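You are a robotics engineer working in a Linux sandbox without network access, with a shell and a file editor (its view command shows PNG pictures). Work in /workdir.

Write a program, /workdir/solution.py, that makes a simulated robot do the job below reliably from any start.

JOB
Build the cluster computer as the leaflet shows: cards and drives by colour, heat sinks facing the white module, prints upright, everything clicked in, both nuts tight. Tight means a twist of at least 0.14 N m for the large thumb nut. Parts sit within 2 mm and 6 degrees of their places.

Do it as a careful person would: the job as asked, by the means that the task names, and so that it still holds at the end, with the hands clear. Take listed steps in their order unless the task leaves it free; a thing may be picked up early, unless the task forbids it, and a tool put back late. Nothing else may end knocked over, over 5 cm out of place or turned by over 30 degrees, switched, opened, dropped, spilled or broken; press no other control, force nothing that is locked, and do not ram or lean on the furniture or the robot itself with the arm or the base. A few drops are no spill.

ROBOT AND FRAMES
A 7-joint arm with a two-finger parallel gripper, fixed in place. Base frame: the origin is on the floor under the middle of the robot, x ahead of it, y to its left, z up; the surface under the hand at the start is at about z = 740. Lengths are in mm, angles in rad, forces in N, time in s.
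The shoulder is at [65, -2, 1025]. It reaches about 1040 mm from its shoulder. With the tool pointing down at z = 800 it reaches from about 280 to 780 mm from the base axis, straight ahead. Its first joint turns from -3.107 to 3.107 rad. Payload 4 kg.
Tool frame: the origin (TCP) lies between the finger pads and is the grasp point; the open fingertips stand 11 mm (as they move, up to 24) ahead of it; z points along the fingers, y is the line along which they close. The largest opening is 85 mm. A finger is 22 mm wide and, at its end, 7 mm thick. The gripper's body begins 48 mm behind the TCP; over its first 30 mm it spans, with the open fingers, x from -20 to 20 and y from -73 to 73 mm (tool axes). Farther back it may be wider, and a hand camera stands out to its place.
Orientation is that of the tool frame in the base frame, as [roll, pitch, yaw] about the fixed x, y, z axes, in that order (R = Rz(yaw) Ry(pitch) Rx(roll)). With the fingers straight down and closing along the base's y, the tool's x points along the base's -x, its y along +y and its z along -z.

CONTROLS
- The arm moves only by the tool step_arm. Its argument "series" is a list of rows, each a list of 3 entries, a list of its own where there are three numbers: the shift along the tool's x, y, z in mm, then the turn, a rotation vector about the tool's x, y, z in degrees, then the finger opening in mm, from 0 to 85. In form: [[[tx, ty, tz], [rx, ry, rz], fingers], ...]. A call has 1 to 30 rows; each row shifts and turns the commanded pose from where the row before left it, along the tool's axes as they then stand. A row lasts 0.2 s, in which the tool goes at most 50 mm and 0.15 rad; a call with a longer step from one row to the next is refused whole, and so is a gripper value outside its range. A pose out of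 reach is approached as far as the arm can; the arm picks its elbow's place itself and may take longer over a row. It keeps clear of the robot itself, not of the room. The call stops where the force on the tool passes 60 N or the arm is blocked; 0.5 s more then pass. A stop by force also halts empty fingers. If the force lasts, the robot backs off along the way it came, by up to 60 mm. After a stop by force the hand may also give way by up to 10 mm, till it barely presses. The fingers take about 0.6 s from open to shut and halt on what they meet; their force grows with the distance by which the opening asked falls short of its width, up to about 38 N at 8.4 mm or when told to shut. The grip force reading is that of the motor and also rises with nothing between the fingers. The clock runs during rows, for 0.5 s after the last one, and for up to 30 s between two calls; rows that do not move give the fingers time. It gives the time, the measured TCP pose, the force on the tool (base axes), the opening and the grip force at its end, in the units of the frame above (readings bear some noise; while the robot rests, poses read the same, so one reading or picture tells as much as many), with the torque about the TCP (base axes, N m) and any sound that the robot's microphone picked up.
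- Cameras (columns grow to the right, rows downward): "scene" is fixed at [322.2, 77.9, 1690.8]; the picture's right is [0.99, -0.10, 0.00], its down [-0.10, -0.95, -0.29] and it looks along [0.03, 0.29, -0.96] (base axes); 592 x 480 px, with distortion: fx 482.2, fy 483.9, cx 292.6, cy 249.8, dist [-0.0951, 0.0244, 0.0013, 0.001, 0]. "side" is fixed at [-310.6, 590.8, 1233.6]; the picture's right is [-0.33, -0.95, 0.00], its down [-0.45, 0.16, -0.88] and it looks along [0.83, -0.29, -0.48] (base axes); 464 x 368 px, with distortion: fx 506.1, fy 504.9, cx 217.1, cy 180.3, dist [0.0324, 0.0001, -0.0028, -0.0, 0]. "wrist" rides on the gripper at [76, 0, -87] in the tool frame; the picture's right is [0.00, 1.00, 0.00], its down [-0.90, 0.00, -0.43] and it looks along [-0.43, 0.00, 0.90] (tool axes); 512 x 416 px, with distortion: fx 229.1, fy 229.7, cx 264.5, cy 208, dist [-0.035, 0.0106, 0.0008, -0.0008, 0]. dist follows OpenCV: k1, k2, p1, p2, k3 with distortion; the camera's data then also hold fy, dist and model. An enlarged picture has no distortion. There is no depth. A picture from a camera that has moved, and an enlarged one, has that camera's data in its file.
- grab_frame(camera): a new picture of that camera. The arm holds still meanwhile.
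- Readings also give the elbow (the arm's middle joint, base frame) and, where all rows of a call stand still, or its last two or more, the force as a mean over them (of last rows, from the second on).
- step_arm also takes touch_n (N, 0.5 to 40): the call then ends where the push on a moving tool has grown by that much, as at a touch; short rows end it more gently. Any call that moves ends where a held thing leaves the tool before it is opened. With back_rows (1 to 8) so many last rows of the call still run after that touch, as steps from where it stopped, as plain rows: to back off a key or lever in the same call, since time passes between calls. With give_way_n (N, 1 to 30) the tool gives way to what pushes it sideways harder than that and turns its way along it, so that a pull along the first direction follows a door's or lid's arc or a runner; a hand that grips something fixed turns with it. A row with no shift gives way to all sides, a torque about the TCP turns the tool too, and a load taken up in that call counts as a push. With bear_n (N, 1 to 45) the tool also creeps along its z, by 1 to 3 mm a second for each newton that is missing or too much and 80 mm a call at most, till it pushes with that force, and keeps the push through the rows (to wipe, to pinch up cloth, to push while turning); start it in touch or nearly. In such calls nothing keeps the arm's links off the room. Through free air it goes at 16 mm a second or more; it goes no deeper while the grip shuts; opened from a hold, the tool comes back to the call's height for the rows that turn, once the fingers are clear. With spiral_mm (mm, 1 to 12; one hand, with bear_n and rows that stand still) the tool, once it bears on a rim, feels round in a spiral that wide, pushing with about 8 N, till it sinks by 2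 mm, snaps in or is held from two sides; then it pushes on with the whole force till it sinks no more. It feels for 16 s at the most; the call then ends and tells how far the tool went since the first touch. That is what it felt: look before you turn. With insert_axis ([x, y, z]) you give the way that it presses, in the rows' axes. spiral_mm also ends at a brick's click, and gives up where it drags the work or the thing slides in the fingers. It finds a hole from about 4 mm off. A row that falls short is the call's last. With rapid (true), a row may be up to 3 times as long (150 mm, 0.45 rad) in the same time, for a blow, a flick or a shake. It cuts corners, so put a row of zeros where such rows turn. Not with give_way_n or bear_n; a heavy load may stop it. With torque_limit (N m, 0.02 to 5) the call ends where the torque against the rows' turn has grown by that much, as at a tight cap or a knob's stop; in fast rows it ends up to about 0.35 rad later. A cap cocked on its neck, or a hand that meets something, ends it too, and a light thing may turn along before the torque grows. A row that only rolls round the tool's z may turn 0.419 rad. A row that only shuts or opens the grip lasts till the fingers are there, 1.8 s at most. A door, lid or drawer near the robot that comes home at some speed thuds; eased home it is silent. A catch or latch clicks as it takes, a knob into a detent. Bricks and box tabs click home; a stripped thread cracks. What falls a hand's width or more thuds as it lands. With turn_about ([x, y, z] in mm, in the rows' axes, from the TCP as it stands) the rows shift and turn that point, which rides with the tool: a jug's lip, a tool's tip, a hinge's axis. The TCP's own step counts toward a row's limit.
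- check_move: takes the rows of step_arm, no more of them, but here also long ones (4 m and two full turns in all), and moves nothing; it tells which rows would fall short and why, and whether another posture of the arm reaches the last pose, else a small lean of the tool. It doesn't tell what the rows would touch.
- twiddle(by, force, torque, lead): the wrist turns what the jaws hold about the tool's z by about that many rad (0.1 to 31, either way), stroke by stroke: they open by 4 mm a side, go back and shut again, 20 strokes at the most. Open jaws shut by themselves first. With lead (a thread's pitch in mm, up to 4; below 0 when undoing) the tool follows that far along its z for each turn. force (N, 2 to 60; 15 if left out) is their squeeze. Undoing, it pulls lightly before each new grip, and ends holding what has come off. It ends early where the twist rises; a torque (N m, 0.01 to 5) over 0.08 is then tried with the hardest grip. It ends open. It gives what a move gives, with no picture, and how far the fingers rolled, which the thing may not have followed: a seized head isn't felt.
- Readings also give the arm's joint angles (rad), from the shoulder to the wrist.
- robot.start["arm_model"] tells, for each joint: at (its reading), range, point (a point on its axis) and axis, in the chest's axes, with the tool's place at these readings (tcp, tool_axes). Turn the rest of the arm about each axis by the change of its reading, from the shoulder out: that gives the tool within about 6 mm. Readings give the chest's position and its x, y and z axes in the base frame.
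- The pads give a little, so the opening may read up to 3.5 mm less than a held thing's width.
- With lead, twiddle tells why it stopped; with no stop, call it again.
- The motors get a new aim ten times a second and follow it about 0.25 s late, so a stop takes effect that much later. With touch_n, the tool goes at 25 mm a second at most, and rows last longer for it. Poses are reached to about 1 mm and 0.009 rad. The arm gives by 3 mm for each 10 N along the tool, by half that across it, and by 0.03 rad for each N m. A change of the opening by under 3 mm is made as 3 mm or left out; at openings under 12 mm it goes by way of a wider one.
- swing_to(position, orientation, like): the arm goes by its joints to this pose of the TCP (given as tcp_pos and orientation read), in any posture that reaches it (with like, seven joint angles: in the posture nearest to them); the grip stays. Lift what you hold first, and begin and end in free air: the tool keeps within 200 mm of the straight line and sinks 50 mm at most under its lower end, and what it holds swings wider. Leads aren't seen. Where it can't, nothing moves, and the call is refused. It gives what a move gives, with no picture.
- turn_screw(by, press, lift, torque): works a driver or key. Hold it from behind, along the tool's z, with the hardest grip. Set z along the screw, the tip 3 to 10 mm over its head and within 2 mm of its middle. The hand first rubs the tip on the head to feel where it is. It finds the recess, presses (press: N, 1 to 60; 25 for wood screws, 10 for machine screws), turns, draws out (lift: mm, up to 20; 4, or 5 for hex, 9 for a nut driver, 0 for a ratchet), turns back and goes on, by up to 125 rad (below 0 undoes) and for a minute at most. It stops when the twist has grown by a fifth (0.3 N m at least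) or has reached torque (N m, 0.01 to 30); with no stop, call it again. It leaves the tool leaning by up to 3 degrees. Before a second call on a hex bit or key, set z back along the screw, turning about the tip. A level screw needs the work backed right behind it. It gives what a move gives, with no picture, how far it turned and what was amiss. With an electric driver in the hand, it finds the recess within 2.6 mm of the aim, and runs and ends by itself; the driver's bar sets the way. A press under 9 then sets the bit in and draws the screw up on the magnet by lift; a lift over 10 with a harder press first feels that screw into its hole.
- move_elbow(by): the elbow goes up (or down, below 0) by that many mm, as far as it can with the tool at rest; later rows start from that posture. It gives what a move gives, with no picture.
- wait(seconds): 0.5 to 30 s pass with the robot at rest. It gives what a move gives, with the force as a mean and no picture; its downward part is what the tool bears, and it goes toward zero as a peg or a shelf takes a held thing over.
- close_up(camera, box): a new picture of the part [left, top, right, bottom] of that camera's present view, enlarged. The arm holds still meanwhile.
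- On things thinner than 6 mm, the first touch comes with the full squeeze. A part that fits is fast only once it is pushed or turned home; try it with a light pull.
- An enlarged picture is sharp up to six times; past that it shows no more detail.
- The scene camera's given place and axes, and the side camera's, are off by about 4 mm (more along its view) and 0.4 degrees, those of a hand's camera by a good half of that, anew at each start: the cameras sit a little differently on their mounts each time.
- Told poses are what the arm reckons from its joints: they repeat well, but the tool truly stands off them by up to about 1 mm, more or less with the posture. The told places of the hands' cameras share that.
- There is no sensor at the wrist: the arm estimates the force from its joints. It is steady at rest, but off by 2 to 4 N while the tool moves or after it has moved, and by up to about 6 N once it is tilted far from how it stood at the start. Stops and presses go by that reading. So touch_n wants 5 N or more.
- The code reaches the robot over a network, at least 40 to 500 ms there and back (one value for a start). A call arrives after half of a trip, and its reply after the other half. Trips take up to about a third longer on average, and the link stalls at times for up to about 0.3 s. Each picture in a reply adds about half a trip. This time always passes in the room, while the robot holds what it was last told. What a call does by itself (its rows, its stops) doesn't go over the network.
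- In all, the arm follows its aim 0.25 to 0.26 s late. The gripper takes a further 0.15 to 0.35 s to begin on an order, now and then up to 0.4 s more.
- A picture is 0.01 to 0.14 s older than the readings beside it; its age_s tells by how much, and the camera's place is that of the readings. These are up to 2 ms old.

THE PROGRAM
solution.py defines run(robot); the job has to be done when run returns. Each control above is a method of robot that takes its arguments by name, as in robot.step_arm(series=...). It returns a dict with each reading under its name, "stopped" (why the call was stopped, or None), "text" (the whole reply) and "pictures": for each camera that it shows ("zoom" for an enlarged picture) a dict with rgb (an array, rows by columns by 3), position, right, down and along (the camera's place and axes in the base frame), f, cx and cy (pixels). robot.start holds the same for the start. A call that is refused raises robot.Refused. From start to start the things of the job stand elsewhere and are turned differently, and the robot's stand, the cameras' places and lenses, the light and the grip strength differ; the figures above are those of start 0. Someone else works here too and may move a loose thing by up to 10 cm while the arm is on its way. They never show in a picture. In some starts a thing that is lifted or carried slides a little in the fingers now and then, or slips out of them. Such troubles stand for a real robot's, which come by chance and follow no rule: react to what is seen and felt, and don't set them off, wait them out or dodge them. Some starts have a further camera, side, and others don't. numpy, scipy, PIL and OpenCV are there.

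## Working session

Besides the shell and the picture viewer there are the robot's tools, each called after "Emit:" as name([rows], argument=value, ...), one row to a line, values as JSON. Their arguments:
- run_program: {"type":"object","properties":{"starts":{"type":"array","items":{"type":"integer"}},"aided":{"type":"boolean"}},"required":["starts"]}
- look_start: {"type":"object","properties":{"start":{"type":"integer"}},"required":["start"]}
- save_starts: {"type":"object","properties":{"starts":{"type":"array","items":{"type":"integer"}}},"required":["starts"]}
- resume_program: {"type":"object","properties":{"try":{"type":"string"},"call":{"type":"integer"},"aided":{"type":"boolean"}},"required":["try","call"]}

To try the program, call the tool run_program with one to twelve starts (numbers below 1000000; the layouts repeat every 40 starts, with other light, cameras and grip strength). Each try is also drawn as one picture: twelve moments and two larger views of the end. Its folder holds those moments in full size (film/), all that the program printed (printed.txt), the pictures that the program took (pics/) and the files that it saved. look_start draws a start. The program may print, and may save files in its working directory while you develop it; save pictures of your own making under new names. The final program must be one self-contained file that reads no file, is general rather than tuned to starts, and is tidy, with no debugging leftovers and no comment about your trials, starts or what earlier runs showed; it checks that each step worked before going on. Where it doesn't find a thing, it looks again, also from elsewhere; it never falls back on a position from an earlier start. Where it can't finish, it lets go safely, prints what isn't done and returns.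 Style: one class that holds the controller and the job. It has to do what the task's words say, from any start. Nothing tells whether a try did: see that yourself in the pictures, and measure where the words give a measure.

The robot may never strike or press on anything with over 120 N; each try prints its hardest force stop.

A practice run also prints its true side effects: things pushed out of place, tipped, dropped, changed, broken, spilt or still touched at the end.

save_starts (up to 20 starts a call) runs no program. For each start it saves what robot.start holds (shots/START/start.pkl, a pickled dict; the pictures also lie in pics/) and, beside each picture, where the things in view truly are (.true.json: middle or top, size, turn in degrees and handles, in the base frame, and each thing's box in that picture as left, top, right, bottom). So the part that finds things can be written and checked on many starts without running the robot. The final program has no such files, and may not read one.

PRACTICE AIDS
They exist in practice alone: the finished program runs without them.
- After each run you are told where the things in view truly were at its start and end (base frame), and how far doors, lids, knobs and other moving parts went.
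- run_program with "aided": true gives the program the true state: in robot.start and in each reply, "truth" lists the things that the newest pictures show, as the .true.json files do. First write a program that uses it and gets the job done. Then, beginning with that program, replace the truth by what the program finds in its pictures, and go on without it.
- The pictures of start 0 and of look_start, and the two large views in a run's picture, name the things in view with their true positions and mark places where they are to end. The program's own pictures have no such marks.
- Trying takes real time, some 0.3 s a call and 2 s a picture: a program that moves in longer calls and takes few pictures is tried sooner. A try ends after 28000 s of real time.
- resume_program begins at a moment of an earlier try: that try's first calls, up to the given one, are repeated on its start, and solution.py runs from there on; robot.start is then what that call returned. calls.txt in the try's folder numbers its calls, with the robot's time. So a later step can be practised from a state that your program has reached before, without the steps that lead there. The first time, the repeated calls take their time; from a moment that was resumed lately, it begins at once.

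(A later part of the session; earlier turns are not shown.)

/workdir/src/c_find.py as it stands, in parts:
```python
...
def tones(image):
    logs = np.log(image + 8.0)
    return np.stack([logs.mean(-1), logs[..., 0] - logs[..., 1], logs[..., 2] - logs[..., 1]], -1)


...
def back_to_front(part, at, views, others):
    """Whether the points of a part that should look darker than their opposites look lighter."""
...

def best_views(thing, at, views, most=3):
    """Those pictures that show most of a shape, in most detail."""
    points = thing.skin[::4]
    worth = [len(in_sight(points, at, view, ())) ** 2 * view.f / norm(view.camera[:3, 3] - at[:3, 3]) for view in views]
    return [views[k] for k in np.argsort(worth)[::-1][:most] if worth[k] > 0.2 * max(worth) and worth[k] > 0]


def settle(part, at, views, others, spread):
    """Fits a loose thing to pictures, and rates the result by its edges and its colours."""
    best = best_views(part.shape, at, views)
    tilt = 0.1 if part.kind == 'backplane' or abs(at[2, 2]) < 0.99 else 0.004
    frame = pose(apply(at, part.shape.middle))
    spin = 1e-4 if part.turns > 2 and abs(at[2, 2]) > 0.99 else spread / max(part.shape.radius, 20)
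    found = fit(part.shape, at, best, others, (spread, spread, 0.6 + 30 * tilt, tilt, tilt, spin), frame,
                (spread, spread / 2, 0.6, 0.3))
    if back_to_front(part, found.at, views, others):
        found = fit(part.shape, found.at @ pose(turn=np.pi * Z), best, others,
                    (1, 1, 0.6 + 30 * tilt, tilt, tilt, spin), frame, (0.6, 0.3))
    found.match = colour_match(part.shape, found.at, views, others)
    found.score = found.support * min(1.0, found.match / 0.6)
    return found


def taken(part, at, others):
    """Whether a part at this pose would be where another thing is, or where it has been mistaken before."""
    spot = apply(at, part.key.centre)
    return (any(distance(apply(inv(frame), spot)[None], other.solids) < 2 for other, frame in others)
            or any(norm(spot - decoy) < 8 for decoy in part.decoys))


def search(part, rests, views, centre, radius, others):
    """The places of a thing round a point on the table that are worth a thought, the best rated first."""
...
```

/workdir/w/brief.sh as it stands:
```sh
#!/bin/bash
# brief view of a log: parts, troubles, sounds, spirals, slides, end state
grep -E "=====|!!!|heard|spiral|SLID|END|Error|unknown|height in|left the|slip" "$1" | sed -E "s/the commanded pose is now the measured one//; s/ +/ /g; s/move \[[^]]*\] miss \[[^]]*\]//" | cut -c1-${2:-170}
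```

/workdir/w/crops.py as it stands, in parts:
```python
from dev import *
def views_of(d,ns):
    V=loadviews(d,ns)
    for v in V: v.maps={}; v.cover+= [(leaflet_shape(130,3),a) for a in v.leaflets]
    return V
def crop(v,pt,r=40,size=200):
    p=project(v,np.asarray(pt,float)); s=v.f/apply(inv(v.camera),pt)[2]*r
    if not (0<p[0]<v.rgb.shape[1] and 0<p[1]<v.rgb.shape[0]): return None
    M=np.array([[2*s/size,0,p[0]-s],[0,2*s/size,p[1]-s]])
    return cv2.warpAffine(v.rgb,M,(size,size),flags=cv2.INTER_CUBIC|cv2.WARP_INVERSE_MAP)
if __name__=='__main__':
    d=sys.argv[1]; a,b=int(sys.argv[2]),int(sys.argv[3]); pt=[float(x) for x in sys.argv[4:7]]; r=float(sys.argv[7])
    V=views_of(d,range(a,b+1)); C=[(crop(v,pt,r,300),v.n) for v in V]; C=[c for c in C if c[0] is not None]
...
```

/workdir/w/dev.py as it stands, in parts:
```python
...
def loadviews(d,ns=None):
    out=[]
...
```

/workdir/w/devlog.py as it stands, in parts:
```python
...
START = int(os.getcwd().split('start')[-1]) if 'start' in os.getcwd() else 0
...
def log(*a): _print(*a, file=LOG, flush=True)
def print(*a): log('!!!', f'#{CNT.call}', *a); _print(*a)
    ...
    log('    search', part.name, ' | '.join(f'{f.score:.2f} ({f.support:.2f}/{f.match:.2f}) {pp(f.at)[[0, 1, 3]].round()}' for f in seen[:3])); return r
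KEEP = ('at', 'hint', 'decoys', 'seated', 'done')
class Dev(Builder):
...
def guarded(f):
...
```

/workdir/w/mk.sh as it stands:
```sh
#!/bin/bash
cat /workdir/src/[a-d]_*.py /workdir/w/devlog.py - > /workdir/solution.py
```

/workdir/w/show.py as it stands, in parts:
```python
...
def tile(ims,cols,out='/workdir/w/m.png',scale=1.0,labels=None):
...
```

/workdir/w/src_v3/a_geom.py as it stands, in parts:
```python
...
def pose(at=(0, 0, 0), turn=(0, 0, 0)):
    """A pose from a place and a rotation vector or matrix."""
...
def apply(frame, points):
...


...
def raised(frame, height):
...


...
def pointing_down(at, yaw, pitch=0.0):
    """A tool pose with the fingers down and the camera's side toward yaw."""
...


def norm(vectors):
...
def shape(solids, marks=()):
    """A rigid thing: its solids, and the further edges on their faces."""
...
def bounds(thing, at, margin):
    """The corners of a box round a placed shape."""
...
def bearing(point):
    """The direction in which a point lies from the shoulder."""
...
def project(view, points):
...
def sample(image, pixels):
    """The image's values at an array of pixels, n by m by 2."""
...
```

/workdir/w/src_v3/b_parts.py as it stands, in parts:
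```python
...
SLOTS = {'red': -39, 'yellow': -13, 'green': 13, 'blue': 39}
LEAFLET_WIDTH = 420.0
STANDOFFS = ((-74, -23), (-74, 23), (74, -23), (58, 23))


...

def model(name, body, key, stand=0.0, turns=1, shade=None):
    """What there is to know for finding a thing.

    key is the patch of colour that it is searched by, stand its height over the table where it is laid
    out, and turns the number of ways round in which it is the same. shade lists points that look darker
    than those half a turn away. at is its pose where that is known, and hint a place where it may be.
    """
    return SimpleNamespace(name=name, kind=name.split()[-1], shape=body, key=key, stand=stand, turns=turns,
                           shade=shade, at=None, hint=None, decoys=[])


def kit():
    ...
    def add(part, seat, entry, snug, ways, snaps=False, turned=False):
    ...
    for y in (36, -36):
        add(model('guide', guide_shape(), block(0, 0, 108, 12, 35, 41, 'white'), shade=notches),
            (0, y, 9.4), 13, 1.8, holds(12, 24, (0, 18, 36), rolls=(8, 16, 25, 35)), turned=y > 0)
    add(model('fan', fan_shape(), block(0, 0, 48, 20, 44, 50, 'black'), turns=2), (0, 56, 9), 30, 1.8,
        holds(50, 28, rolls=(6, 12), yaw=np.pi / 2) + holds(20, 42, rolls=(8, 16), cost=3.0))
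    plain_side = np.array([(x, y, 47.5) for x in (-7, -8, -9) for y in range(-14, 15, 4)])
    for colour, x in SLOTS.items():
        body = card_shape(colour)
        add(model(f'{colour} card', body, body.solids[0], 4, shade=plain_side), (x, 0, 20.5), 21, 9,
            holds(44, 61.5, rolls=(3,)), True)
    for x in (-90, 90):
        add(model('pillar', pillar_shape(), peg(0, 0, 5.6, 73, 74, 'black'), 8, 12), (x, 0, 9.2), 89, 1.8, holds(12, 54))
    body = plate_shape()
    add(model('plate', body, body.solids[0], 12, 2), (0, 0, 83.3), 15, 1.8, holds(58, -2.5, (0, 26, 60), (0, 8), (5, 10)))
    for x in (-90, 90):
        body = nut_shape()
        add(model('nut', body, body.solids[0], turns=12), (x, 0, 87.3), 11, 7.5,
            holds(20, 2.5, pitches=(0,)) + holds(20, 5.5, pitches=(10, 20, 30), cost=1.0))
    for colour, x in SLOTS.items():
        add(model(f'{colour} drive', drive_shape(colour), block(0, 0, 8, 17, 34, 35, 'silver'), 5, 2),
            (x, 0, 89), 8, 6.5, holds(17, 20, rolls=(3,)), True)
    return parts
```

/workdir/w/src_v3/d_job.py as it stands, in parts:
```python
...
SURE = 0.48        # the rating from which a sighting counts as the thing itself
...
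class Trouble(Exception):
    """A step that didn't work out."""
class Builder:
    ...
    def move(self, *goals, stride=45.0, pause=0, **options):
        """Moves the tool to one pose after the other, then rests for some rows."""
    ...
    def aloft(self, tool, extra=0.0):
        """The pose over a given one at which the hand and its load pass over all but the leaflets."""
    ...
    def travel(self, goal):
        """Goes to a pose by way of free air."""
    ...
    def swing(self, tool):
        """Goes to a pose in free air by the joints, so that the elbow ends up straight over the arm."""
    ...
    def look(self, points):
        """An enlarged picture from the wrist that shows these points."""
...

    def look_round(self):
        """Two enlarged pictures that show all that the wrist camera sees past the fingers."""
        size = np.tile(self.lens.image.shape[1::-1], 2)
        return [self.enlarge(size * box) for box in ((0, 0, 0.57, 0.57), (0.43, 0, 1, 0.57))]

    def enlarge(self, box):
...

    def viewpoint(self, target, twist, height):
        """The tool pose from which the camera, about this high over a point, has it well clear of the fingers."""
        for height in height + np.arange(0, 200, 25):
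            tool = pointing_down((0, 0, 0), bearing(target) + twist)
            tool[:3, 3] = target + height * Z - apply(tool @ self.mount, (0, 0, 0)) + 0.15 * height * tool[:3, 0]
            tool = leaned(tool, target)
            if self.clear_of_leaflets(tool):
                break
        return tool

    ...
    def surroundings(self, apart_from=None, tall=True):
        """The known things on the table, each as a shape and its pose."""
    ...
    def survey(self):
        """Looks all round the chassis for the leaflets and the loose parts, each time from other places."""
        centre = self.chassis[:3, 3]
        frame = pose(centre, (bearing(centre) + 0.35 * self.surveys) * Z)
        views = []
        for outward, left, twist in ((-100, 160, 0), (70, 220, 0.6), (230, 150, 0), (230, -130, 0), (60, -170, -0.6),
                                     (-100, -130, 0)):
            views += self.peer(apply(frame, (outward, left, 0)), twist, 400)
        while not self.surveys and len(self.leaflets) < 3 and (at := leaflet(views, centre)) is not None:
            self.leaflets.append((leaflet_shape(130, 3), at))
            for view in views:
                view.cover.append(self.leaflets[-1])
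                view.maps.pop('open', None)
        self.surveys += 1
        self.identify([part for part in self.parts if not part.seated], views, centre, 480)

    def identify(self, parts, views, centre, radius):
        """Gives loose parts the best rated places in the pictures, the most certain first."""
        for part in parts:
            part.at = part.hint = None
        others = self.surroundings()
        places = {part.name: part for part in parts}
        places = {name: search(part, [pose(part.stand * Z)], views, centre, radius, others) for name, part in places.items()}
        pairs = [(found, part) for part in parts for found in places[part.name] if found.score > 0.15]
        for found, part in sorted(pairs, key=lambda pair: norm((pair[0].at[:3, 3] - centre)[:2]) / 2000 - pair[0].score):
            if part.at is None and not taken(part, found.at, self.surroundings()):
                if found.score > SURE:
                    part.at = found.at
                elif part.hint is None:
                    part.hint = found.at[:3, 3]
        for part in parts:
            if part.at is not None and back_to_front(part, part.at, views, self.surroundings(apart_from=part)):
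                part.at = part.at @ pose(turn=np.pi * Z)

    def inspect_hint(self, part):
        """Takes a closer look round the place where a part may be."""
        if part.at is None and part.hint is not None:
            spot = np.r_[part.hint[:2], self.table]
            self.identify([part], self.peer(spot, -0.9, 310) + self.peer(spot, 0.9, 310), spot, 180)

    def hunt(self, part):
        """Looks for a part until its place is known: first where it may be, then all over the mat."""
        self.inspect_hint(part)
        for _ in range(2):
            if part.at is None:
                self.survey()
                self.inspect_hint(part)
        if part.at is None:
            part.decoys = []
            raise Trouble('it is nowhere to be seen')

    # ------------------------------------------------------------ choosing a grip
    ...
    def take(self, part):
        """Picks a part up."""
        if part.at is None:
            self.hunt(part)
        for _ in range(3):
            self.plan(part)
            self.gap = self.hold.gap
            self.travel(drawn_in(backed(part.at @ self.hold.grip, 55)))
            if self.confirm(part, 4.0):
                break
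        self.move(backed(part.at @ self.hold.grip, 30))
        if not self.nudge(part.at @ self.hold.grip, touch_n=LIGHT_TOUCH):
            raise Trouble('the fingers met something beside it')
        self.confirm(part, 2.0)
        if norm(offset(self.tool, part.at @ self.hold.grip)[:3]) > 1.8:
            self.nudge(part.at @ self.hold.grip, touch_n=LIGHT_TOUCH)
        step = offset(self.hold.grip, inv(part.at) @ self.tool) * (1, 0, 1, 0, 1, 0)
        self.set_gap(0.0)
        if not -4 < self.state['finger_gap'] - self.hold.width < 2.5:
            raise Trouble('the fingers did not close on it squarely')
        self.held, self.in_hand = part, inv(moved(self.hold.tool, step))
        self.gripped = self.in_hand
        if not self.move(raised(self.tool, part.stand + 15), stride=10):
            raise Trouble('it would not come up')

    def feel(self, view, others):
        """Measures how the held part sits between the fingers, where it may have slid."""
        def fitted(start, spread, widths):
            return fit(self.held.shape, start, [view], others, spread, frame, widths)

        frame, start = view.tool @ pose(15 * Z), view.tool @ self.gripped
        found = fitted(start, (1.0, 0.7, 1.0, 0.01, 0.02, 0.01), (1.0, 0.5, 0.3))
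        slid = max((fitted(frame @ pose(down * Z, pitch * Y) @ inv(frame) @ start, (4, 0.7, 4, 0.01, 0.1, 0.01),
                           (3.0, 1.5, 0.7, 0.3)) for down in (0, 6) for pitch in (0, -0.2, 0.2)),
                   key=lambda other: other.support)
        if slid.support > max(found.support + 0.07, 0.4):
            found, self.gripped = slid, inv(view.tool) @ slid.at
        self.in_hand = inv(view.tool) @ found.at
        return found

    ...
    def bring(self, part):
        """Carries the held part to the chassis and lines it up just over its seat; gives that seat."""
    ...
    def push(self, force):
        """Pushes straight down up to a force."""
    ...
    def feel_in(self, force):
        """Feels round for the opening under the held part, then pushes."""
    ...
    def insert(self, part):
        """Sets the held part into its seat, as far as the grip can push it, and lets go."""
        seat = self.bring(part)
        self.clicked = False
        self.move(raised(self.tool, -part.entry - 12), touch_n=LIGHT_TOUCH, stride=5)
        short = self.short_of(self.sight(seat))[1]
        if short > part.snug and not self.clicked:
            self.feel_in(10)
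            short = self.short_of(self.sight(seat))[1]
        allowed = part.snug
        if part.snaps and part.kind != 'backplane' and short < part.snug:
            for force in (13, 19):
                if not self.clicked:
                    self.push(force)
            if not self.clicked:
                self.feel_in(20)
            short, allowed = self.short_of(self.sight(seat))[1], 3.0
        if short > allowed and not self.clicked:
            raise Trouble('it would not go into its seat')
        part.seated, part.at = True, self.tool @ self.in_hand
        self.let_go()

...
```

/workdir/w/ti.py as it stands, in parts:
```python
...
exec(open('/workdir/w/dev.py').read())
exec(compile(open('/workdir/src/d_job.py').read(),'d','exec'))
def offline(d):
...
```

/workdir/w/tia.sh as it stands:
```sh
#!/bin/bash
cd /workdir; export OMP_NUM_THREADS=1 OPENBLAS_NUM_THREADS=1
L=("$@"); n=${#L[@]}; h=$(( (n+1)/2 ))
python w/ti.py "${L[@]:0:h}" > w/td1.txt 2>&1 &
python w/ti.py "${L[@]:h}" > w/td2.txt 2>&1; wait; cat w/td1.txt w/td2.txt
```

```bash
cd /workdir; python - <<'E'
p='src/b_parts.py'; s=open(p).read()
s=s.replace("""def model(name, body, key, stand=0.0, turns=1, shade=None):""","""def model(name, body, key, stand=0.0, turns=1, shade=None, vivid=0.6):""")
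s=s.replace("""    than those half a turn away. at is its pose where that is known, and hint a place where it may be.
""","""    than those half a turn away, and vivid is the share of its colours that shows even from afar. at is its
    pose where that is known, and hint a place where it may be.
""")
s=s.replace("shade=shade, at=None,","shade=shade, vivid=vivid, at=None,")
s=s.replace("body.solids[0], 4, shade=plain_side)","body.solids[0], 4, shade=plain_side, vivid=0.5)")
s=s.replace("'silver'), 5, 2),","'silver'), 5, 2, vivid=0.35),")
open(p,'w').write(s)
p='src/c_find.py'; s=open(p).read()
s=s.replace("found.match / 0.6)","found.match / part.vivid)")
s=s.replace('''def best_views(''','''def fins_misplaced(at, view):
    """Whether a card shows the stripes of its heat sink where its plain side should be, or the other way round."""
    side = np.sign(apply(inv(at), view.camera[:3, 3])[0])
    heights = np.arange(31, 45.4, 0.3)
    points = np.array([[(10 * side, y, z) for y in range(-12, 13)] for z in heights])
    levels = tones(sample(view.image, project(view, apply(at, points))))[..., 0].mean(1)
    ripple = abs(np.mean((levels - levels.mean()) * np.exp(2j * np.pi * heights / FIN_PITCH)))
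    return (ripple > 0.035) != (side > 0)


def best_views(''')
open(p,'w').write(s)
p='src/b_parts.py'; s=open(p).read()
s=s.replace("LEAFLET_WIDTH = 420.0\n","LEAFLET_WIDTH = 420.0\nFIN_PITCH = 3.6\n")
open(p,'w').write(s)

p='src/d_job.py'; s=open(p).read()
s=s.replace('''    def viewpoint(self, target, twist, height):
        """The tool pose from which the camera, about this high over a point, has it well clear of the fingers."""
        for height in height + np.arange(0, 200, 25):
            tool = pointing_down((0, 0, 0), bearing(target) + twist)
            tool[:3, 3] = target + height * Z - apply(tool @ self.mount, (0, 0, 0)) + 0.15 * height * tool[:3, 0]
''','''    def viewpoint(self, target, twist, height, slant=0.15):
        """The tool pose from which the camera, about this high over a point, has it well clear of the fingers."""
        for height in height + np.arange(0, 200, 25):
            tool = pointing_down((0, 0, 0), bearing(target) + twist)
            tool[:3, 3] = target + height * Z - apply(tool @ self.mount, (0, 0, 0)) + slant * height * tool[:3, 0]
''')
s=s.replace('''        self.surveys += 1
        self.identify([part for part in self.parts if not part.seated], views, centre, 480)
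''','''        self.surveys += 1
        for part in self.parts:
            if part.at is not None and not part.seated:
                if settle(part, part.at, views, self.surroundings(apart_from=part), 3.0).score < 0.3:
                    part.at, part.hint = None, part.at[:3, 3]
        self.identify([part for part in self.parts if part.at is None], views, centre, 480)
''')
a=s.index("    def identify("); b=s.index("    def hunt(")
s=s[:a]+'''    def identify(self, parts, views, centre, radius):
        """Gives lost parts the best rated places in the pictures; like parts tend to stand together."""
        def rank(pair):
            found, part = pair
            company = any(other.kind == part.kind and 15 < norm((near.at - found.at)[:3, 3]) < 100
                          for near, other in pairs if near.score > 0.4)
            return norm((found.at[:3, 3] - centre)[:2]) / 2000 - found.score - 0.15 * company

        others = self.surroundings()
        places = {part.name: part for part in parts}
        places = {name: search(part, [pose(part.stand * Z)], views, centre, radius, others) for name, part in places.items()}
        pairs = [(found, part) for part in parts for found in places[part.name] if found.score > 0.15]
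        doubtful = set()
        for found, part in sorted(pairs, key=rank):
            if part.at is None and id(part) not in doubtful and not taken(part, found.at, self.surroundings()):
                if found.score > SURE:
                    part.at, part.hint = found.at, None
                else:
                    part.hint = found.at[:3, 3]
                    doubtful.add(id(part))
        for part in parts:
            if part.at is not None and back_to_front(part, part.at, views, self.surroundings(apart_from=part)):
                part.at = part.at @ pose(turn=np.pi * Z)

    def inspect_hint(self, part):
        """Takes a closer look round the place where a part may be, from two sides."""
        if part.at is None and part.hint is not None:
            spot, part.hint = np.r_[part.hint[:2], self.table], None
            views = []
            for twist in (-1.0, 1.0):
                self.travel(self.viewpoint(spot, twist, 310, 0.35))
                views += self.look_round(0.7)
            self.identify([part], views, spot, 180)

'''+s[b:]
s=s.replace('''    def look_round(self):
        """Two enlarged pictures that show all that the wrist camera sees past the fingers."""
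        size = np.tile(self.lens.image.shape[1::-1], 2)
        return [self.enlarge(size * box) for box in ((0, 0, 0.57, 0.57), (0.43, 0, 1, 0.57))]
''','''    def look_round(self, bottom=0.57):
        """Two enlarged pictures that show what the wrist camera sees past the fingers."""
        size = np.tile(self.lens.image.shape[1::-1], 2)
        return [self.enlarge(size * (left, bottom - 0.57, left + 0.57, bottom)) for left in (0, 0.43)]
''')
s=s.replace('''            for force in (13, 19):
                if not self.clicked:
                    self.push(force)
            if not self.clicked:
                self.feel_in(20)
''','''            if not self.clicked:
                self.feel_in(20)
''')
s=s.replace('''        frame, start = view.tool @ pose(15 * Z), view.tool @ self.gripped
''','''        frame, start = view.tool @ pose(15 * Z), view.tool @ self.gripped
''')
s=s.replace('''        if not self.move(raised(self.tool, part.stand + 15), stride=10):
            raise Trouble('it would not come up')
''','''        if not self.move(raised(self.tool, part.stand + 15), stride=10):
            raise Trouble('it would not come up')

    def check_heat_sink(self):
        """Makes sure which way round the held card is."""
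        part = self.held
        self.move(self.aloft(self.tool))
        view = self.look(bounds(part.shape, self.tool @ self.in_hand, 8))
        if fins_misplaced(self.feel(view, ()).at, view):
            half_turn = pose(turn=np.pi * Z)
            part.at, self.in_hand, self.gripped = part.at @ half_turn, self.in_hand @ half_turn, self.gripped @ half_turn
''')
s=s.replace('''        seat = self.bring(part)
''','''        if part.kind == 'card':
            self.check_heat_sink()
        seat = self.bring(part)
''')
s=s.replace('''        """Picks a part up."""
''','''        """Picks a part up."""
        if abs(self.state['joint angles'][2]) > 0.8:
            self.move(self.aloft(self.tool, 60))
            self.swing(self.tool)
''')
open(p,'w').write(s)
E
cd w; cat > t8.py <<'E'
from crops import *
def rip(at,view,pitch):
    side = np.sign(apply(inv(at), view.camera[:3, 3])[0])
    heights = np.arange(31, 45.4, 0.3)
    points = np.array([[(10 * side, y, z) for y in range(-12, 13)] for z in heights])
    levels = tones(sample(view.image, project(view, apply(at, points))))[..., 0].mean(1)
    return abs(np.mean((levels - levels.mean()) * np.exp(2j * np.pi * heights / pitch)))
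for v in loadviews('023_start210',[193,196,220,241,262,265]):
    at=v.tool@v.in_hand; print(v.n,np.array([rip(at,v,p) for p in (3,3.2,3.4,3.5,3.6,3.8,4)]).round(3)*100, rip(at@pose(14*Z),v,3.6),rip(at@pose(-28*Z),v,3.6))
E
python t8.py; ./tia.sh 023_start210 021_start{163,168,169,171,174,181,182,188,189,192,196,199} 011_start{0,2,5,9,14} | sed -E 's/[a-z ]+: [0-9./]+ e[34]\.[0-9] -?[0-9]+° BAD \| //g'
```

```text
193 [0.7 3.3 5.9 6.9 7.5 7.9 7.4] 0.028327500074740677 0.002598675473520835
196 [2.5 5.1 7.6 8.4 9.  9.3 8.7] 0.03016424177579329 0.01387823077192518
220 [ 0.3  6.4 12.2 14.3 15.7 16.5 15.1] 0.04216765805522683 0.02542538377002983
241 [ 0.5  4.3  8.4  9.8 10.8 11.2 10.1] 0.021470348638471717 0.021790419010913428
262 [ 0.7  4.9  9.8 11.7 13.1 14.2 13.4] 0.025248380529899587 0.014006709767742126
265 [ 2.7  8.2 12.9 14.6 15.6 16.  14.7] 0.04433256707177978 0.03100600449235171
023_start210 2green drive: 0.59/0.31 e3.7 166° BAD 22s
021_start163 2 yellow card: NONE hint 5 0.47/0.98 | red drive: 0.53/0.52 e437.0 -162° BAD | green drive: NONE hint -1 0.47/0.49 | blue drive: NONE hint -2 0.69/0.19 18s
021_start168 2  21s
021_start169 2 yellow card: 0.75/0.81 e0.6 180° BAD 20s
021_start171 2  23s
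021_start174 2 yellow card: 0.51/0.83 e6.0 176° BAD | blue card: 0.54/0.78  22s
021_start181 1  21s
021_start182 2 fan: 0.51/0.93 e352.6 164° BAD | yellow card: 0.62/0.61 e1.9 -180° BAD 18s
021_start188 2 white module: 0.59/0.64 e393.1 168° BAD | green card: 0.72/0.87 e1.2 -180° BAD 16s
021_start189 2  17s
021_start192 2red card: 0.64/0.43 e2.2 -0° |yellow drive: NONE hint 2 0.71/0.11 16s
021_start196 2 fan: 0.57/0.91 e342.8 164° BAD | yellow drive: NONE hint 6 0.43/0.27 20s
021_start199 2 yellow card: 0.66/0.80 e1.0 180° BAD | green drive: 0.51/0.36 e0.0 -180° 19s
011_start0 2  23s
011_start2 1 guide: 0.49/0.84 e134.1 -112° BAD | red drive: 0.58/0.33 e1.7 170° | yellow drive: NONE hint 2 0.76/0.16 23s
011_start5 2 yellow drive: NONE hint 460 0.44/0.19 | blue drive: NONE hint -2 0.45/0.64 23s
011_start9 2 yellow drive: NONE hint 1 0.53/0.26 | blue drive: NONE hint -2 0.60/0.27 18s
011_start14 2 guide: NONE hint 19 0.81/0.92 | yellow card: 0.67/0.65 e0.7 179° BAD 16s
```

```bash
cd /workdir; python - <<'E'
p='src/c_find.py'; s=open(p).read()
s=s.replace("np.arange(31, 45.4, 0.3)","np.arange(31, 46, 0.3)")
s=s.replace("""    ripple = abs(np.mean((levels - levels.mean()) * np.exp(2j * np.pi * heights / FIN_PITCH)))
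    return (ripple > 0.035) != (side > 0)""","""    levels -= np.polyval(np.polyfit(heights, levels, 2), heights)
    ripple = abs(np.mean(levels * np.exp(2j * np.pi * heights / FIN_PITCH)))
    return (ripple > 0.035) != (side > 0)""")
open(p,'w').write(s)
p='src/b_parts.py'; s=open(p).read()
s=s.replace("FIN_PITCH = 3.6","FIN_PITCH = 3.75")
open(p,'w').write(s)
p='w/devlog.py'; s=open(p).read()
s=s.replace("KEEP = (","""_fins = fins_misplaced
def fins_misplaced(at, view):
    side = np.sign(apply(inv(at), view.camera[:3, 3])[0]); heights = np.arange(31, 46, 0.3)
    levels = tones(sample(view.image, project(view, apply(at, np.array([[(10 * side, y, z) for y in range(-12, 13)] for z in heights])))))[..., 0].mean(1)
    levels -= np.polyval(np.polyfit(heights, levels, 2), heights); r = _fins(at, view)
    log(f'    fins pic{view.n} side {side} ripple {abs(np.mean(levels * np.exp(2j * np.pi * heights / FIN_PITCH))):.3f}', 'FLIPPED' if r else ''); return r
KEEP = (""")
open(p,'w').write(s)
E
sed -i 's/SLID|/SLID|FLIPPED|/' w/brief.sh
w/mk.sh <<'E'
class Quick(Dev):
    def tighten(s, part):
        if START % 3 == 0 and part is s.parts[13]: Dev.tighten(s, part)
        else: s.clicked = True
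def run(robot): b = Quick(robot); guarded(b.build); guarded(b.orbit)
E
python -c "import ast;ast.parse(open('solution.py').read())"
```

```text
(no output)
```

Emit:
run_program(starts=[254,249,260,261,258,259,263,272])

```text
start 254: the program ran to its end; ended at 212 s after 102 calls; force stops 0; side effects: none; picture: runs/024_start254/film.png
truly, at the start (base frame, mm): cluster chassis middle [289.0, 536.0, 789.0], turned -41.0 degrees; cream card guide middle [286.0, 885.0, 760.0], turned -116.0 degrees; cream card guide middle [225.0, 704.0, 760.0], turned 75.0 degrees; cooling fan middle [510.0, 473.0, 765.0], turned 145.0 degrees; silver pillar middle [324.0, 697.0, 785.0], turned -64.0 degrees; silver pillar middle [344.0, 658.0, 785.0], turned -64.0 degrees; black top plate middle [260.0, 334.0, 754.0], turned -46.0 degrees; green backplane middle [39.0, 750.0, 756.0], turned 57.0 degrees; orange power module middle [328.0, 369.0, 754.0], turned 22.0 degrees; white network module middle [389.0, 351.0, 754.0], turned 140.0 degrees; red compute card middle [112.0, 639.0, 782.0], turned -44.0 degrees; red flash drive middle [446.0, 423.0, 763.0], turned -46.0 degrees; yellow compute card middle [69.0, 681.0, 782.0], turned -44.0 degrees; yellow flash drive middle [491.0, 378.0, 763.0], turned -46.0 degrees; green compute card middle [134.0, 618.0, 782.0], turned -44.0 degrees; green flash drive middle [424.0, 446.0, 763.0], turned -46.0 degrees
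truly, at the end (base frame, mm): cluster chassis middle [289.0, 536.0, 789.0], turned -41.0 degrees; cream card guide middle [286.0, 885.0, 760.0], turned -116.0 degrees; cream card guide middle [225.0, 704.0, 760.0], turned 75.0 degrees; cooling fan middle [510.0, 473.0, 765.0], turned 145.0 degrees; silver pillar middle [324.0, 697.0, 785.0], turned -64.0 degrees; silver pillar middle [344.0, 658.0, 785.0], turned -64.0 degrees; black top plate middle [260.0, 334.0, 754.0], turned -46.0 degrees; green backplane middle [39.0, 750.0, 756.0], turned 57.0 degrees; orange power module middle [328.0, 369.0, 754.0], turned 22.0 degrees; white network module middle [389.0, 351.0, 754.0], turned 140.0 degrees; red compute card middle [112.0, 639.0, 782.0], turned -44.0 degrees; red flash drive middle [446.0, 423.0, 763.0], turned -46.0 degrees; yellow compute card middle [69.0, 681.0, 782.0], turned -44.0 degrees; yellow flash drive middle [491.0, 378.0, 763.0], turned -46.0 degrees; green compute card middle [134.0, 618.0, 782.0], turned -44.0 degrees; green flash drive middle [424.0, 446.0, 763.0], turned -46.0 degrees
backplane: the hand has no room to take it
backplane: the hand has no room to take it
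backplane: the hand has no room to take it
backplane: the hand has no room to take it
backplane: the hand has no room to take it
backplane: the hand has no room to take it
backplane: the hand has no room to take it
backplane: the hand has no room to take it
backplane: the hand has no room to take it
backplane: the hand has no room to take it
Stopping: the backplane could not be built in.
Not built in: backplane, white module, orange module, guide, guide, fan, red card, yellow card, green card, blue card, pillar, pillar, plate, nut, nut, red drive, yellow drive, green drive, blue drive.

start 249: the program ran to its end; ended at 896 s after 509 calls; force stops 0; side effects: none; picture: runs/024_start249/film.png
truly, at the start (base frame, mm): cluster chassis middle [345.0, 520.0, 789.0], turned -44.0 degrees; cream card guide middle [237.0, 725.0, 760.0], turned -56.0 degrees; cream card guide middle [301.0, 777.0, 760.0], turned -31.0 degrees; cooling fan middle [593.0, 488.0, 765.0], turned -147.0 degrees; silver pillar middle [425.0, 678.0, 785.0], turned -26.0 degrees; silver pillar middle [465.0, 659.0, 785.0], turned -26.0 degrees; black top plate middle [321.0, 317.0, 754.0], turned -48.0 degrees; green backplane middle [107.0, 552.0, 758.0], turned 113.0 degrees; orange power module middle [432.0, 313.0, 754.0], turned -9.0 degrees; white network module middle [474.0, 276.0, 754.0], turned 149.0 degrees; red compute card middle [209.0, 651.0, 782.0], turned -49.0 degrees; red flash drive middle [516.0, 424.0, 763.0], turned -48.0 degrees; yellow compute card middle [169.0, 696.0, 782.0], turned -49.0 degrees; yellow flash drive middle [559.0, 376.0, 763.0], turned -48.0 degrees; green compute card middle [229.0, 628.0, 782.0], turned -49.0 degrees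; green flash drive middle [495.0, 448.0, 763.0], turned -48.0 degrees
truly, at the end (base frame, mm): cluster chassis middle [344.0, 519.0, 789.0], turned -44.0 degrees; cream card guide middle [313.0, 487.0, 769.0], turned 136.0 degrees; cream card guide middle [361.0, 537.0, 769.0], turned -44.0 degrees; cooling fan middle [376.0, 553.0, 774.0], turned -44.0 degrees; silver pillar middle [402.0, 450.0, 786.0], turned -39.0 degrees; silver pillar middle [272.0, 574.0, 786.0], turned -9.0 degrees; black top plate middle [337.0, 512.0, 825.0], turned -44.0 degrees; green backplane middle [337.0, 512.0, 761.0], turned -44.0 degrees; orange power module middle [289.0, 558.0, 772.0], turned -45.0 degrees; white network module middle [386.0, 466.0, 771.0], turned -44.0 degrees; red compute card middle [310.0, 538.0, 798.0], turned -44.0 degrees; red flash drive middle [309.0, 539.0, 846.0], turned -45.0 degrees; yellow compute card middle [329.0, 520.0, 798.0], turned -44.0 degrees; yellow flash drive middle [328.0, 521.0, 846.0], turned -44.0 degrees; green compute card middle [348.0, 502.0, 798.0], turned -44.0 degrees; green flash drive middle [346.0, 504.0, 846.0], turned -44.0 degrees
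white module: it would not go into its seat
The cluster computer is built.

start 260: the program ran to its end; ended at 724 s after 493 calls; force stops 0; side effects: none; picture: runs/024_start260/film.png
truly, at the start (base frame, mm): cluster chassis middle [369.0, 490.0, 789.0], turned -47.0 degrees; cream card guide middle [296.0, 712.0, 760.0], turned -37.0 degrees; cream card guide middle [335.0, 742.0, 760.0], turned -50.0 degrees; cooling fan middle [579.0, 465.0, 765.0], turned -132.0 degrees; silver pillar middle [395.0, 615.0, 785.0], turned -19.0 degrees; silver pillar middle [437.0, 601.0, 785.0], turned -19.0 degrees; black top plate middle [335.0, 314.0, 754.0], turned -37.0 degrees; green backplane middle [119.0, 549.0, 754.0], turned -10.0 degrees; orange power module middle [454.0, 329.0, 754.0], turned -158.0 degrees; white network module middle [499.0, 248.0, 754.0], turned 98.0 degrees; red compute card middle [243.0, 643.0, 782.0], turned -46.0 degrees; red flash drive middle [514.0, 398.0, 763.0], turned -37.0 degrees; yellow compute card middle [201.0, 686.0, 782.0], turned -46.0 degrees; yellow flash drive middle [565.0, 359.0, 763.0], turned -37.0 degrees; green compute card middle [264.0, 621.0, 782.0], turned -46.0 degrees; green flash drive middle [489.0, 417.0, 763.0], turned -37.0 degrees
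truly, at the end (base frame, mm): cluster chassis middle [370.0, 490.0, 789.0], turned -47.0 degrees; cream card guide middle [337.0, 459.0, 769.0], turned 134.0 degrees; cream card guide middle [388.0, 508.0, 769.0], turned -47.0 degrees; cooling fan middle [403.0, 521.0, 774.0], turned -47.0 degrees; silver pillar middle [424.0, 418.0, 786.0], turned -33.0 degrees; silver pillar middle [300.0, 549.0, 786.0], turned 2.0 degrees; black top plate middle [362.0, 484.0, 825.0], turned -46.0 degrees; green backplane middle [362.0, 483.0, 761.0], turned -47.0 degrees; orange power module middle [316.0, 532.0, 771.0], turned -47.0 degrees; white network module middle [408.0, 435.0, 771.0], turned -47.0 degrees; red compute card middle [337.0, 511.0, 798.0], turned -47.0 degrees; red flash drive middle [336.0, 512.0, 847.0], turned -45.0 degrees; yellow compute card middle [355.0, 492.0, 798.0], turned -46.0 degrees; yellow flash drive middle [354.0, 493.0, 847.0], turned -47.0 degrees; green compute card middle [372.0, 472.0, 798.0], turned -47.0 degrees; green flash drive middle [371.0, 474.0, 846.0], turned -47.0 degrees
white module: it is not where it was seen
yellow drive: it would not go into its seat
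The cluster computer is built.

start 261: the program ran to its end; ended at 267 s after 171 calls; force stops 0; side effects: none; picture: runs/024_start261/film.png
truly, at the start (base frame, mm): cluster chassis middle [547.0, 169.0, 789.0], turned -90.0 degrees; cream card guide middle [640.0, 354.0, 760.0], turned -82.0 degrees; cream card guide middle [765.0, 357.0, 760.0], turned 100.0 degrees; cooling fan middle [721.0, 71.0, 765.0], turned 146.0 degrees; silver pillar middle [660.0, 257.0, 785.0], turned -75.0 degrees; silver pillar middle [672.0, 215.0, 785.0], turned -75.0 degrees; black top plate middle [423.0, 35.0, 754.0], turned -99.0 degrees; green backplane middle [406.0, 351.0, 755.0], turned -97.0 degrees; orange power module middle [524.0, 13.0, 754.0], turned 22.0 degrees; white network module middle [517.0, -43.0, 754.0], turned -89.0 degrees; red compute card middle [557.0, 376.0, 782.0], turned -72.0 degrees; red flash drive middle [587.0, 3.0, 763.0], turned -87.0 degrees; yellow compute card middle [538.0, 433.0, 782.0], turned -72.0 degrees; yellow flash drive middle [590.0, -61.0, 763.0], turned -87.0 degrees; green compute card middle [566.0, 348.0, 782.0], turned -72.0 degrees; green flash drive middle [585.0, 35.0, 763.0], turned -87.0 degrees
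truly, at the end (base frame, mm): cluster chassis middle [546.0, 169.0, 789.0], turned -89.0 degrees; cream card guide middle [640.0, 354.0, 760.0], turned -82.0 degrees; cream card guide middle [765.0, 357.0, 760.0], turned 100.0 degrees; cooling fan middle [721.0, 71.0, 765.0], turned 146.0 degrees; silver pillar middle [660.0, 257.0, 785.0], turned -75.0 degrees; silver pillar middle [672.0, 215.0, 785.0], turned -75.0 degrees; black top plate middle [423.0, 35.0, 754.0], turned -99.0 degrees; green backplane middle [536.0, 168.0, 761.0], turned -90.0 degrees; orange power module middle [524.0, 13.0, 754.0], turned 22.0 degrees; white network module middle [517.0, -43.0, 754.0], turned -89.0 degrees; red compute card middle [557.0, 376.0, 782.0], turned -72.0 degrees; red flash drive middle [587.0, 3.0, 763.0], turned -87.0 degrees; yellow compute card middle [538.0, 433.0, 782.0], turned -72.0 degrees; yellow flash drive middle [590.0, -61.0, 763.0], turned -87.0 degrees; green compute card middle [566.0, 348.0, 782.0], turned -72.0 degrees; green flash drive middle [585.0, 35.0, 763.0], turned -87.0 degrees
backplane: it slipped out of the fingers
backplane: it slipped out of the fingers
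backplane: the chassis is not where it was
backplane: the chassis is not where it was
backplane: the chassis is not where it was
backplane: the chassis is not where it was
backplane: the fingers did not close on it squarely
backplane: the chassis is not where it was
backplane: the chassis is not where it was
backplane: it slipped out of the fingers
Stopping: the backplane could not be built in.
Not built in: backplane, white module, orange module, guide, guide, fan, red card, yellow card, green card, blue card, pillar, pillar, plate, nut, nut, red drive, yellow drive, green drive, blue drive.

start 258: the program ran to its end; ended at 928 s after 514 calls; force stops 0; side effects: none; picture: runs/024_start258/film.png
truly, at the start (base frame, mm): cluster chassis middle [314.0, 471.0, 789.0], turned -45.0 degrees; cream card guide middle [187.0, 658.0, 760.0], turned 141.0 degrees; cream card guide middle [250.0, 760.0, 760.0], turned 21.0 degrees; cooling fan middle [406.0, 533.0, 765.0], turned 149.0 degrees; silver pillar middle [336.0, 673.0, 785.0], turned -26.0 degrees; silver pillar middle [376.0, 654.0, 785.0], turned -26.0 degrees; black top plate middle [289.0, 271.0, 754.0], turned -45.0 degrees; green backplane middle [119.0, 456.0, 758.0], turned -35.0 degrees; orange power module middle [321.0, 330.0, 754.0], turned -141.0 degrees; white network module middle [431.0, 339.0, 754.0], turned -153.0 degrees; red compute card middle [171.0, 570.0, 782.0], turned -54.0 degrees; red flash drive middle [467.0, 388.0, 763.0], turned -29.0 degrees; yellow compute card middle [135.0, 619.0, 782.0], turned -54.0 degrees; yellow flash drive middle [523.0, 357.0, 763.0], turned -29.0 degrees; green compute card middle [188.0, 546.0, 782.0], turned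 -54.0 degrees; green flash drive middle [439.0, 404.0, 763.0], turned -29.0 degrees
truly, at the end (base frame, mm): cluster chassis middle [312.0, 469.0, 789.0], turned -46.0 degrees; cream card guide middle [330.0, 487.0, 769.0], turned -46.0 degrees; cream card guide middle [280.0, 438.0, 769.0], turned 134.0 degrees; cooling fan middle [346.0, 501.0, 774.0], turned 134.0 degrees; silver pillar middle [367.0, 397.0, 786.0], turned -49.0 degrees; silver pillar middle [243.0, 527.0, 786.0], turned -16.0 degrees; black top plate middle [305.0, 462.0, 825.0], turned -47.0 degrees; green backplane middle [305.0, 462.0, 761.0], turned -46.0 degrees; orange power module middle [259.0, 511.0, 771.0], turned -46.0 degrees; white network module middle [351.0, 414.0, 771.0], turned -46.0 degrees; red compute card middle [279.0, 489.0, 798.0], turned -46.0 degrees; red flash drive middle [278.0, 491.0, 846.0], turned -45.0 degrees; yellow compute card middle [297.0, 470.0, 798.0], turned -46.0 degrees; yellow flash drive middle [296.0, 472.0, 847.0], turned -47.0 degrees; green compute card middle [315.0, 452.0, 798.0], turned -46.0 degrees; green flash drive middle [314.0, 453.0, 847.0], turned -46.0 degrees
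white module: it would not go into its seat
white module: it would not go into its seat
yellow drive: it would not go into its seat
The cluster computer is built.

start 259: the program ran to its end; ended at 878 s after 471 calls; force stops 0; side effects: none; picture: runs/024_start259/film.png
truly, at the start (base frame, mm): cluster chassis middle [329.0, 445.0, 789.0], turned -47.0 degrees; cream card guide middle [222.0, 638.0, 760.0], turned -44.0 degrees; cream card guide middle [280.0, 701.0, 760.0], turned -7.0 degrees; cooling fan middle [496.0, 515.0, 765.0], turned 37.0 degrees; silver pillar middle [334.0, 588.0, 785.0], turned -50.0 degrees; silver pillar middle [362.0, 554.0, 785.0], turned -50.0 degrees; black top plate middle [331.0, 255.0, 754.0], turned -44.0 degrees; green backplane middle [149.0, 419.0, 757.0], turned 113.0 degrees; orange power module middle [433.0, 289.0, 754.0], turned 34.0 degrees; white network module middle [462.0, 221.0, 754.0], turned -56.0 degrees; red compute card middle [184.0, 558.0, 782.0], turned -56.0 degrees; red flash drive middle [507.0, 340.0, 763.0], turned -46.0 degrees; yellow compute card middle [150.0, 608.0, 782.0], turned -56.0 degrees; yellow flash drive middle [551.0, 294.0, 763.0], turned -46.0 degrees; green compute card middle [201.0, 534.0, 782.0], turned -56.0 degrees; green flash drive middle [485.0, 363.0, 763.0], turned -46.0 degrees
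truly, at the end (base frame, mm): cluster chassis middle [329.0, 445.0, 789.0], turned -46.0 degrees; cream card guide middle [347.0, 463.0, 769.0], turned -46.0 degrees; cream card guide middle [297.0, 415.0, 769.0], turned 134.0 degrees; cooling fan middle [362.0, 478.0, 774.0], turned 134.0 degrees; silver pillar middle [384.0, 374.0, 786.0], turned -67.0 degrees; silver pillar middle [260.0, 504.0, 786.0], turned -38.0 degrees; black top plate middle [322.0, 439.0, 825.0], turned -46.0 degrees; green backplane middle [322.0, 438.0, 761.0], turned -46.0 degrees; orange power module middle [276.0, 487.0, 771.0], turned -47.0 degrees; white network module middle [368.0, 390.0, 771.0], turned -47.0 degrees; red compute card middle [297.0, 465.0, 798.0], turned -46.0 degrees; red flash drive middle [296.0, 467.0, 846.0], turned -47.0 degrees; yellow compute card middle [315.0, 447.0, 798.0], turned -46.0 degrees; yellow flash drive middle [314.0, 448.0, 847.0], turned -46.0 degrees; green compute card middle [331.0, 428.0, 799.0], turned -46.0 degrees; green flash drive middle [329.0, 429.0, 847.0], turned -47.0 degrees
plate: it would not go into its seat
green drive: it would not go into its seat
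The cluster computer is built.

start 263: the program ran to its end; ended at 804 s after 445 calls; force stops 0; side effects: none; picture: runs/024_start263/film.png
truly, at the start (base frame, mm): cluster chassis middle [328.0, 507.0, 789.0], turned -39.0 degrees; cream card guide middle [190.0, 694.0, 760.0], turned -42.0 degrees; cream card guide middle [243.0, 738.0, 760.0], turned -44.0 degrees; cooling fan middle [531.0, 447.0, 765.0], turned -26.0 degrees; silver pillar middle [355.0, 644.0, 785.0], turned -50.0 degrees; silver pillar middle [384.0, 610.0, 785.0], turned -50.0 degrees; black top plate middle [283.0, 314.0, 754.0], turned -41.0 degrees; green backplane middle [117.0, 472.0, 758.0], turned -54.0 degrees; orange power module middle [403.0, 310.0, 754.0], turned 6.0 degrees; white network module middle [425.0, 230.0, 754.0], turned 17.0 degrees; red compute card middle [148.0, 606.0, 782.0], turned -36.0 degrees; red flash drive middle [479.0, 391.0, 763.0], turned -61.0 degrees; yellow compute card middle [99.0, 642.0, 782.0], turned -36.0 degrees; yellow flash drive middle [510.0, 335.0, 763.0], turned -61.0 degrees; green compute card middle [172.0, 589.0, 782.0], turned -36.0 degrees; green flash drive middle [463.0, 419.0, 763.0], turned -61.0 degrees
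truly, at the end (base frame, mm): cluster chassis middle [327.0, 507.0, 789.0], turned -40.0 degrees; cream card guide middle [298.0, 472.0, 769.0], turned 140.0 degrees; cream card guide middle [343.0, 526.0, 769.0], turned -40.0 degrees; cooling fan middle [356.0, 542.0, 774.0], turned -40.0 degrees; silver pillar middle [390.0, 442.0, 786.0], turned -60.0 degrees; silver pillar middle [251.0, 557.0, 786.0], turned -30.0 degrees; black top plate middle [321.0, 500.0, 825.0], turned -40.0 degrees; green backplane middle [320.0, 499.0, 761.0], turned -40.0 degrees; orange power module middle [269.0, 542.0, 771.0], turned -40.0 degrees; white network module middle [372.0, 456.0, 771.0], turned -40.0 degrees; red compute card middle [292.0, 523.0, 798.0], turned -40.0 degrees; red flash drive middle [291.0, 524.0, 846.0], turned -40.0 degrees; yellow compute card middle [312.0, 506.0, 798.0], turned -40.0 degrees; yellow flash drive middle [311.0, 507.0, 846.0], turned -39.0 degrees; green compute card middle [332.0, 490.0, 798.0], turned -40.0 degrees; green flash drive middle [331.0, 491.0, 846.0], turned -41.0 degrees
The cluster computer is built.

start 272: the program ran to its end; ended at 808 s after 453 calls; force stops 0; side effects: none; picture: runs/024_start272/film.png
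truly, at the start (base frame, mm): cluster chassis middle [426.0, 451.0, 789.0], turned -45.0 degrees; cream card guide middle [134.0, 512.0, 760.0], turned -46.0 degrees; cream card guide middle [349.0, 632.0, 760.0], turned -177.0 degrees; cooling fan middle [597.0, 516.0, 765.0], turned 68.0 degrees; silver pillar middle [441.0, 594.0, 785.0], turned -29.0 degrees; silver pillar middle [480.0, 573.0, 785.0], turned -29.0 degrees; black top plate middle [411.0, 240.0, 754.0], turned -34.0 degrees; green backplane middle [273.0, 436.0, 758.0], turned 130.0 degrees; orange power module middle [490.0, 278.0, 754.0], turned -105.0 degrees; white network module middle [559.0, 261.0, 754.0], turned -145.0 degrees; red compute card middle [275.0, 560.0, 782.0], turned -45.0 degrees; red flash drive middle [561.0, 349.0, 763.0], turned -34.0 degrees; yellow compute card middle [232.0, 602.0, 782.0], turned -45.0 degrees; yellow flash drive middle [614.0, 313.0, 763.0], turned -34.0 degrees; green compute card middle [296.0, 538.0, 782.0], turned -45.0 degrees; green flash drive middle [535.0, 367.0, 763.0], turned -34.0 degrees
truly, at the end (base frame, mm): cluster chassis middle [426.0, 451.0, 789.0], turned -45.0 degrees; cream card guide middle [443.0, 469.0, 769.0], turned -45.0 degrees; cream card guide middle [394.0, 419.0, 769.0], turned 135.0 degrees; cooling fan middle [458.0, 483.0, 774.0], turned -45.0 degrees; silver pillar middle [482.0, 380.0, 786.0], turned -44.0 degrees; silver pillar middle [355.0, 508.0, 786.0], turned -13.0 degrees; black top plate middle [419.0, 444.0, 825.0], turned -45.0 degrees; green backplane middle [418.0, 444.0, 761.0], turned -45.0 degrees; orange power module middle [371.0, 491.0, 771.0], turned -45.0 degrees; white network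 module middle [466.0, 396.0, 771.0], turned -45.0 degrees; red compute card middle [392.0, 470.0, 798.0], turned -45.0 degrees; red flash drive middle [391.0, 471.0, 846.0], turned -44.0 degrees; yellow compute card middle [411.0, 452.0, 798.0], turned -45.0 degrees; yellow flash drive middle [410.0, 453.0, 848.0], turned -44.0 degrees; green compute card middle [429.0, 433.0, 798.0], turned -45.0 degrees; green flash drive middle [428.0, 435.0, 846.0], turned -45.0 degrees
white module: it is not where it was seen
The cluster computer is built.
```

```bash
cd /workdir/runs; ls -d 024*; for d in 024_start261 024_start254; do echo "#### $d"; ../w/brief.sh $d/log.txt; done
```

```text
024_start249
024_start254
024_start258
024_start259
024_start260
024_start261
024_start263
024_start272
#### 024_start261
 leaflets [array([819.3, 125.4, 739.3, -85.7, 59.9])] unknown []
===== 0 backplane
 #47 says the tool went since the first touch: [-5.1, -1.7, 0.7] | heard: snap | stopped in row 5: it sank and bears again, or is held from two sides; 
 #47  {'bear_n': 10, 'spiral_mm': 3.0} F [-0.9, 1.9, 0.8] gap 45.9 t=100.6 STOP
!!! #47 backplane: it slipped out of the fingers
 #62 says stopped in row 3: the held thing left the tool; 
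!!! #62 backplane: it slipped out of the fingers
!!! #82 backplane: the chassis is not where it was
!!! #101 backplane: the chassis is not where it was
!!! #107 backplane: the chassis is not where it was
!!! #113 backplane: the chassis is not where it was
!!! #126 backplane: the fingers did not close on it squarely
!!! #140 backplane: the chassis is not where it was
!!! #146 backplane: the chassis is not where it was
 #160 says stopped in row 3: the held thing left the tool; 
!!! #160 backplane: it slipped out of the fingers
!!! #162 Stopping: the backplane could not be built in.
!!! #163 Not built in: backplane, white module, orange module, guide, guide, fan, red card, yellow card, green card, blue card, pillar, pillar, plate, nut, nut, red drive
#### 024_start254
 leaflets [array([446.8, 687.8, 740.9, -46.8, 60. ]), array([ 60.8, 1022.4, 739.5, -45.8, 60. ])] unknown []
===== 0 backplane
!!! #29 backplane: the hand has no room to take it
!!! #36 backplane: the hand has no room to take it
!!! #43 backplane: the hand has no room to take it
!!! #50 backplane: the hand has no room to take it
!!! #57 backplane: the hand has no room to take it
!!! #64 backplane: the hand has no room to take it
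!!! #71 backplane: the hand has no room to take it
!!! #78 backplane: the hand has no room to take it
!!! #85 backplane: the hand has no room to take it
!!! #92 backplane: the hand has no room to take it
!!! #93 Stopping: the backplane could not be built in.
!!! #94 Not built in: backplane, white module, orange module, guide, guide, fan, red card, yellow card, green card, blue card, pillar, pillar, plate, nut, nut, red drive,
```

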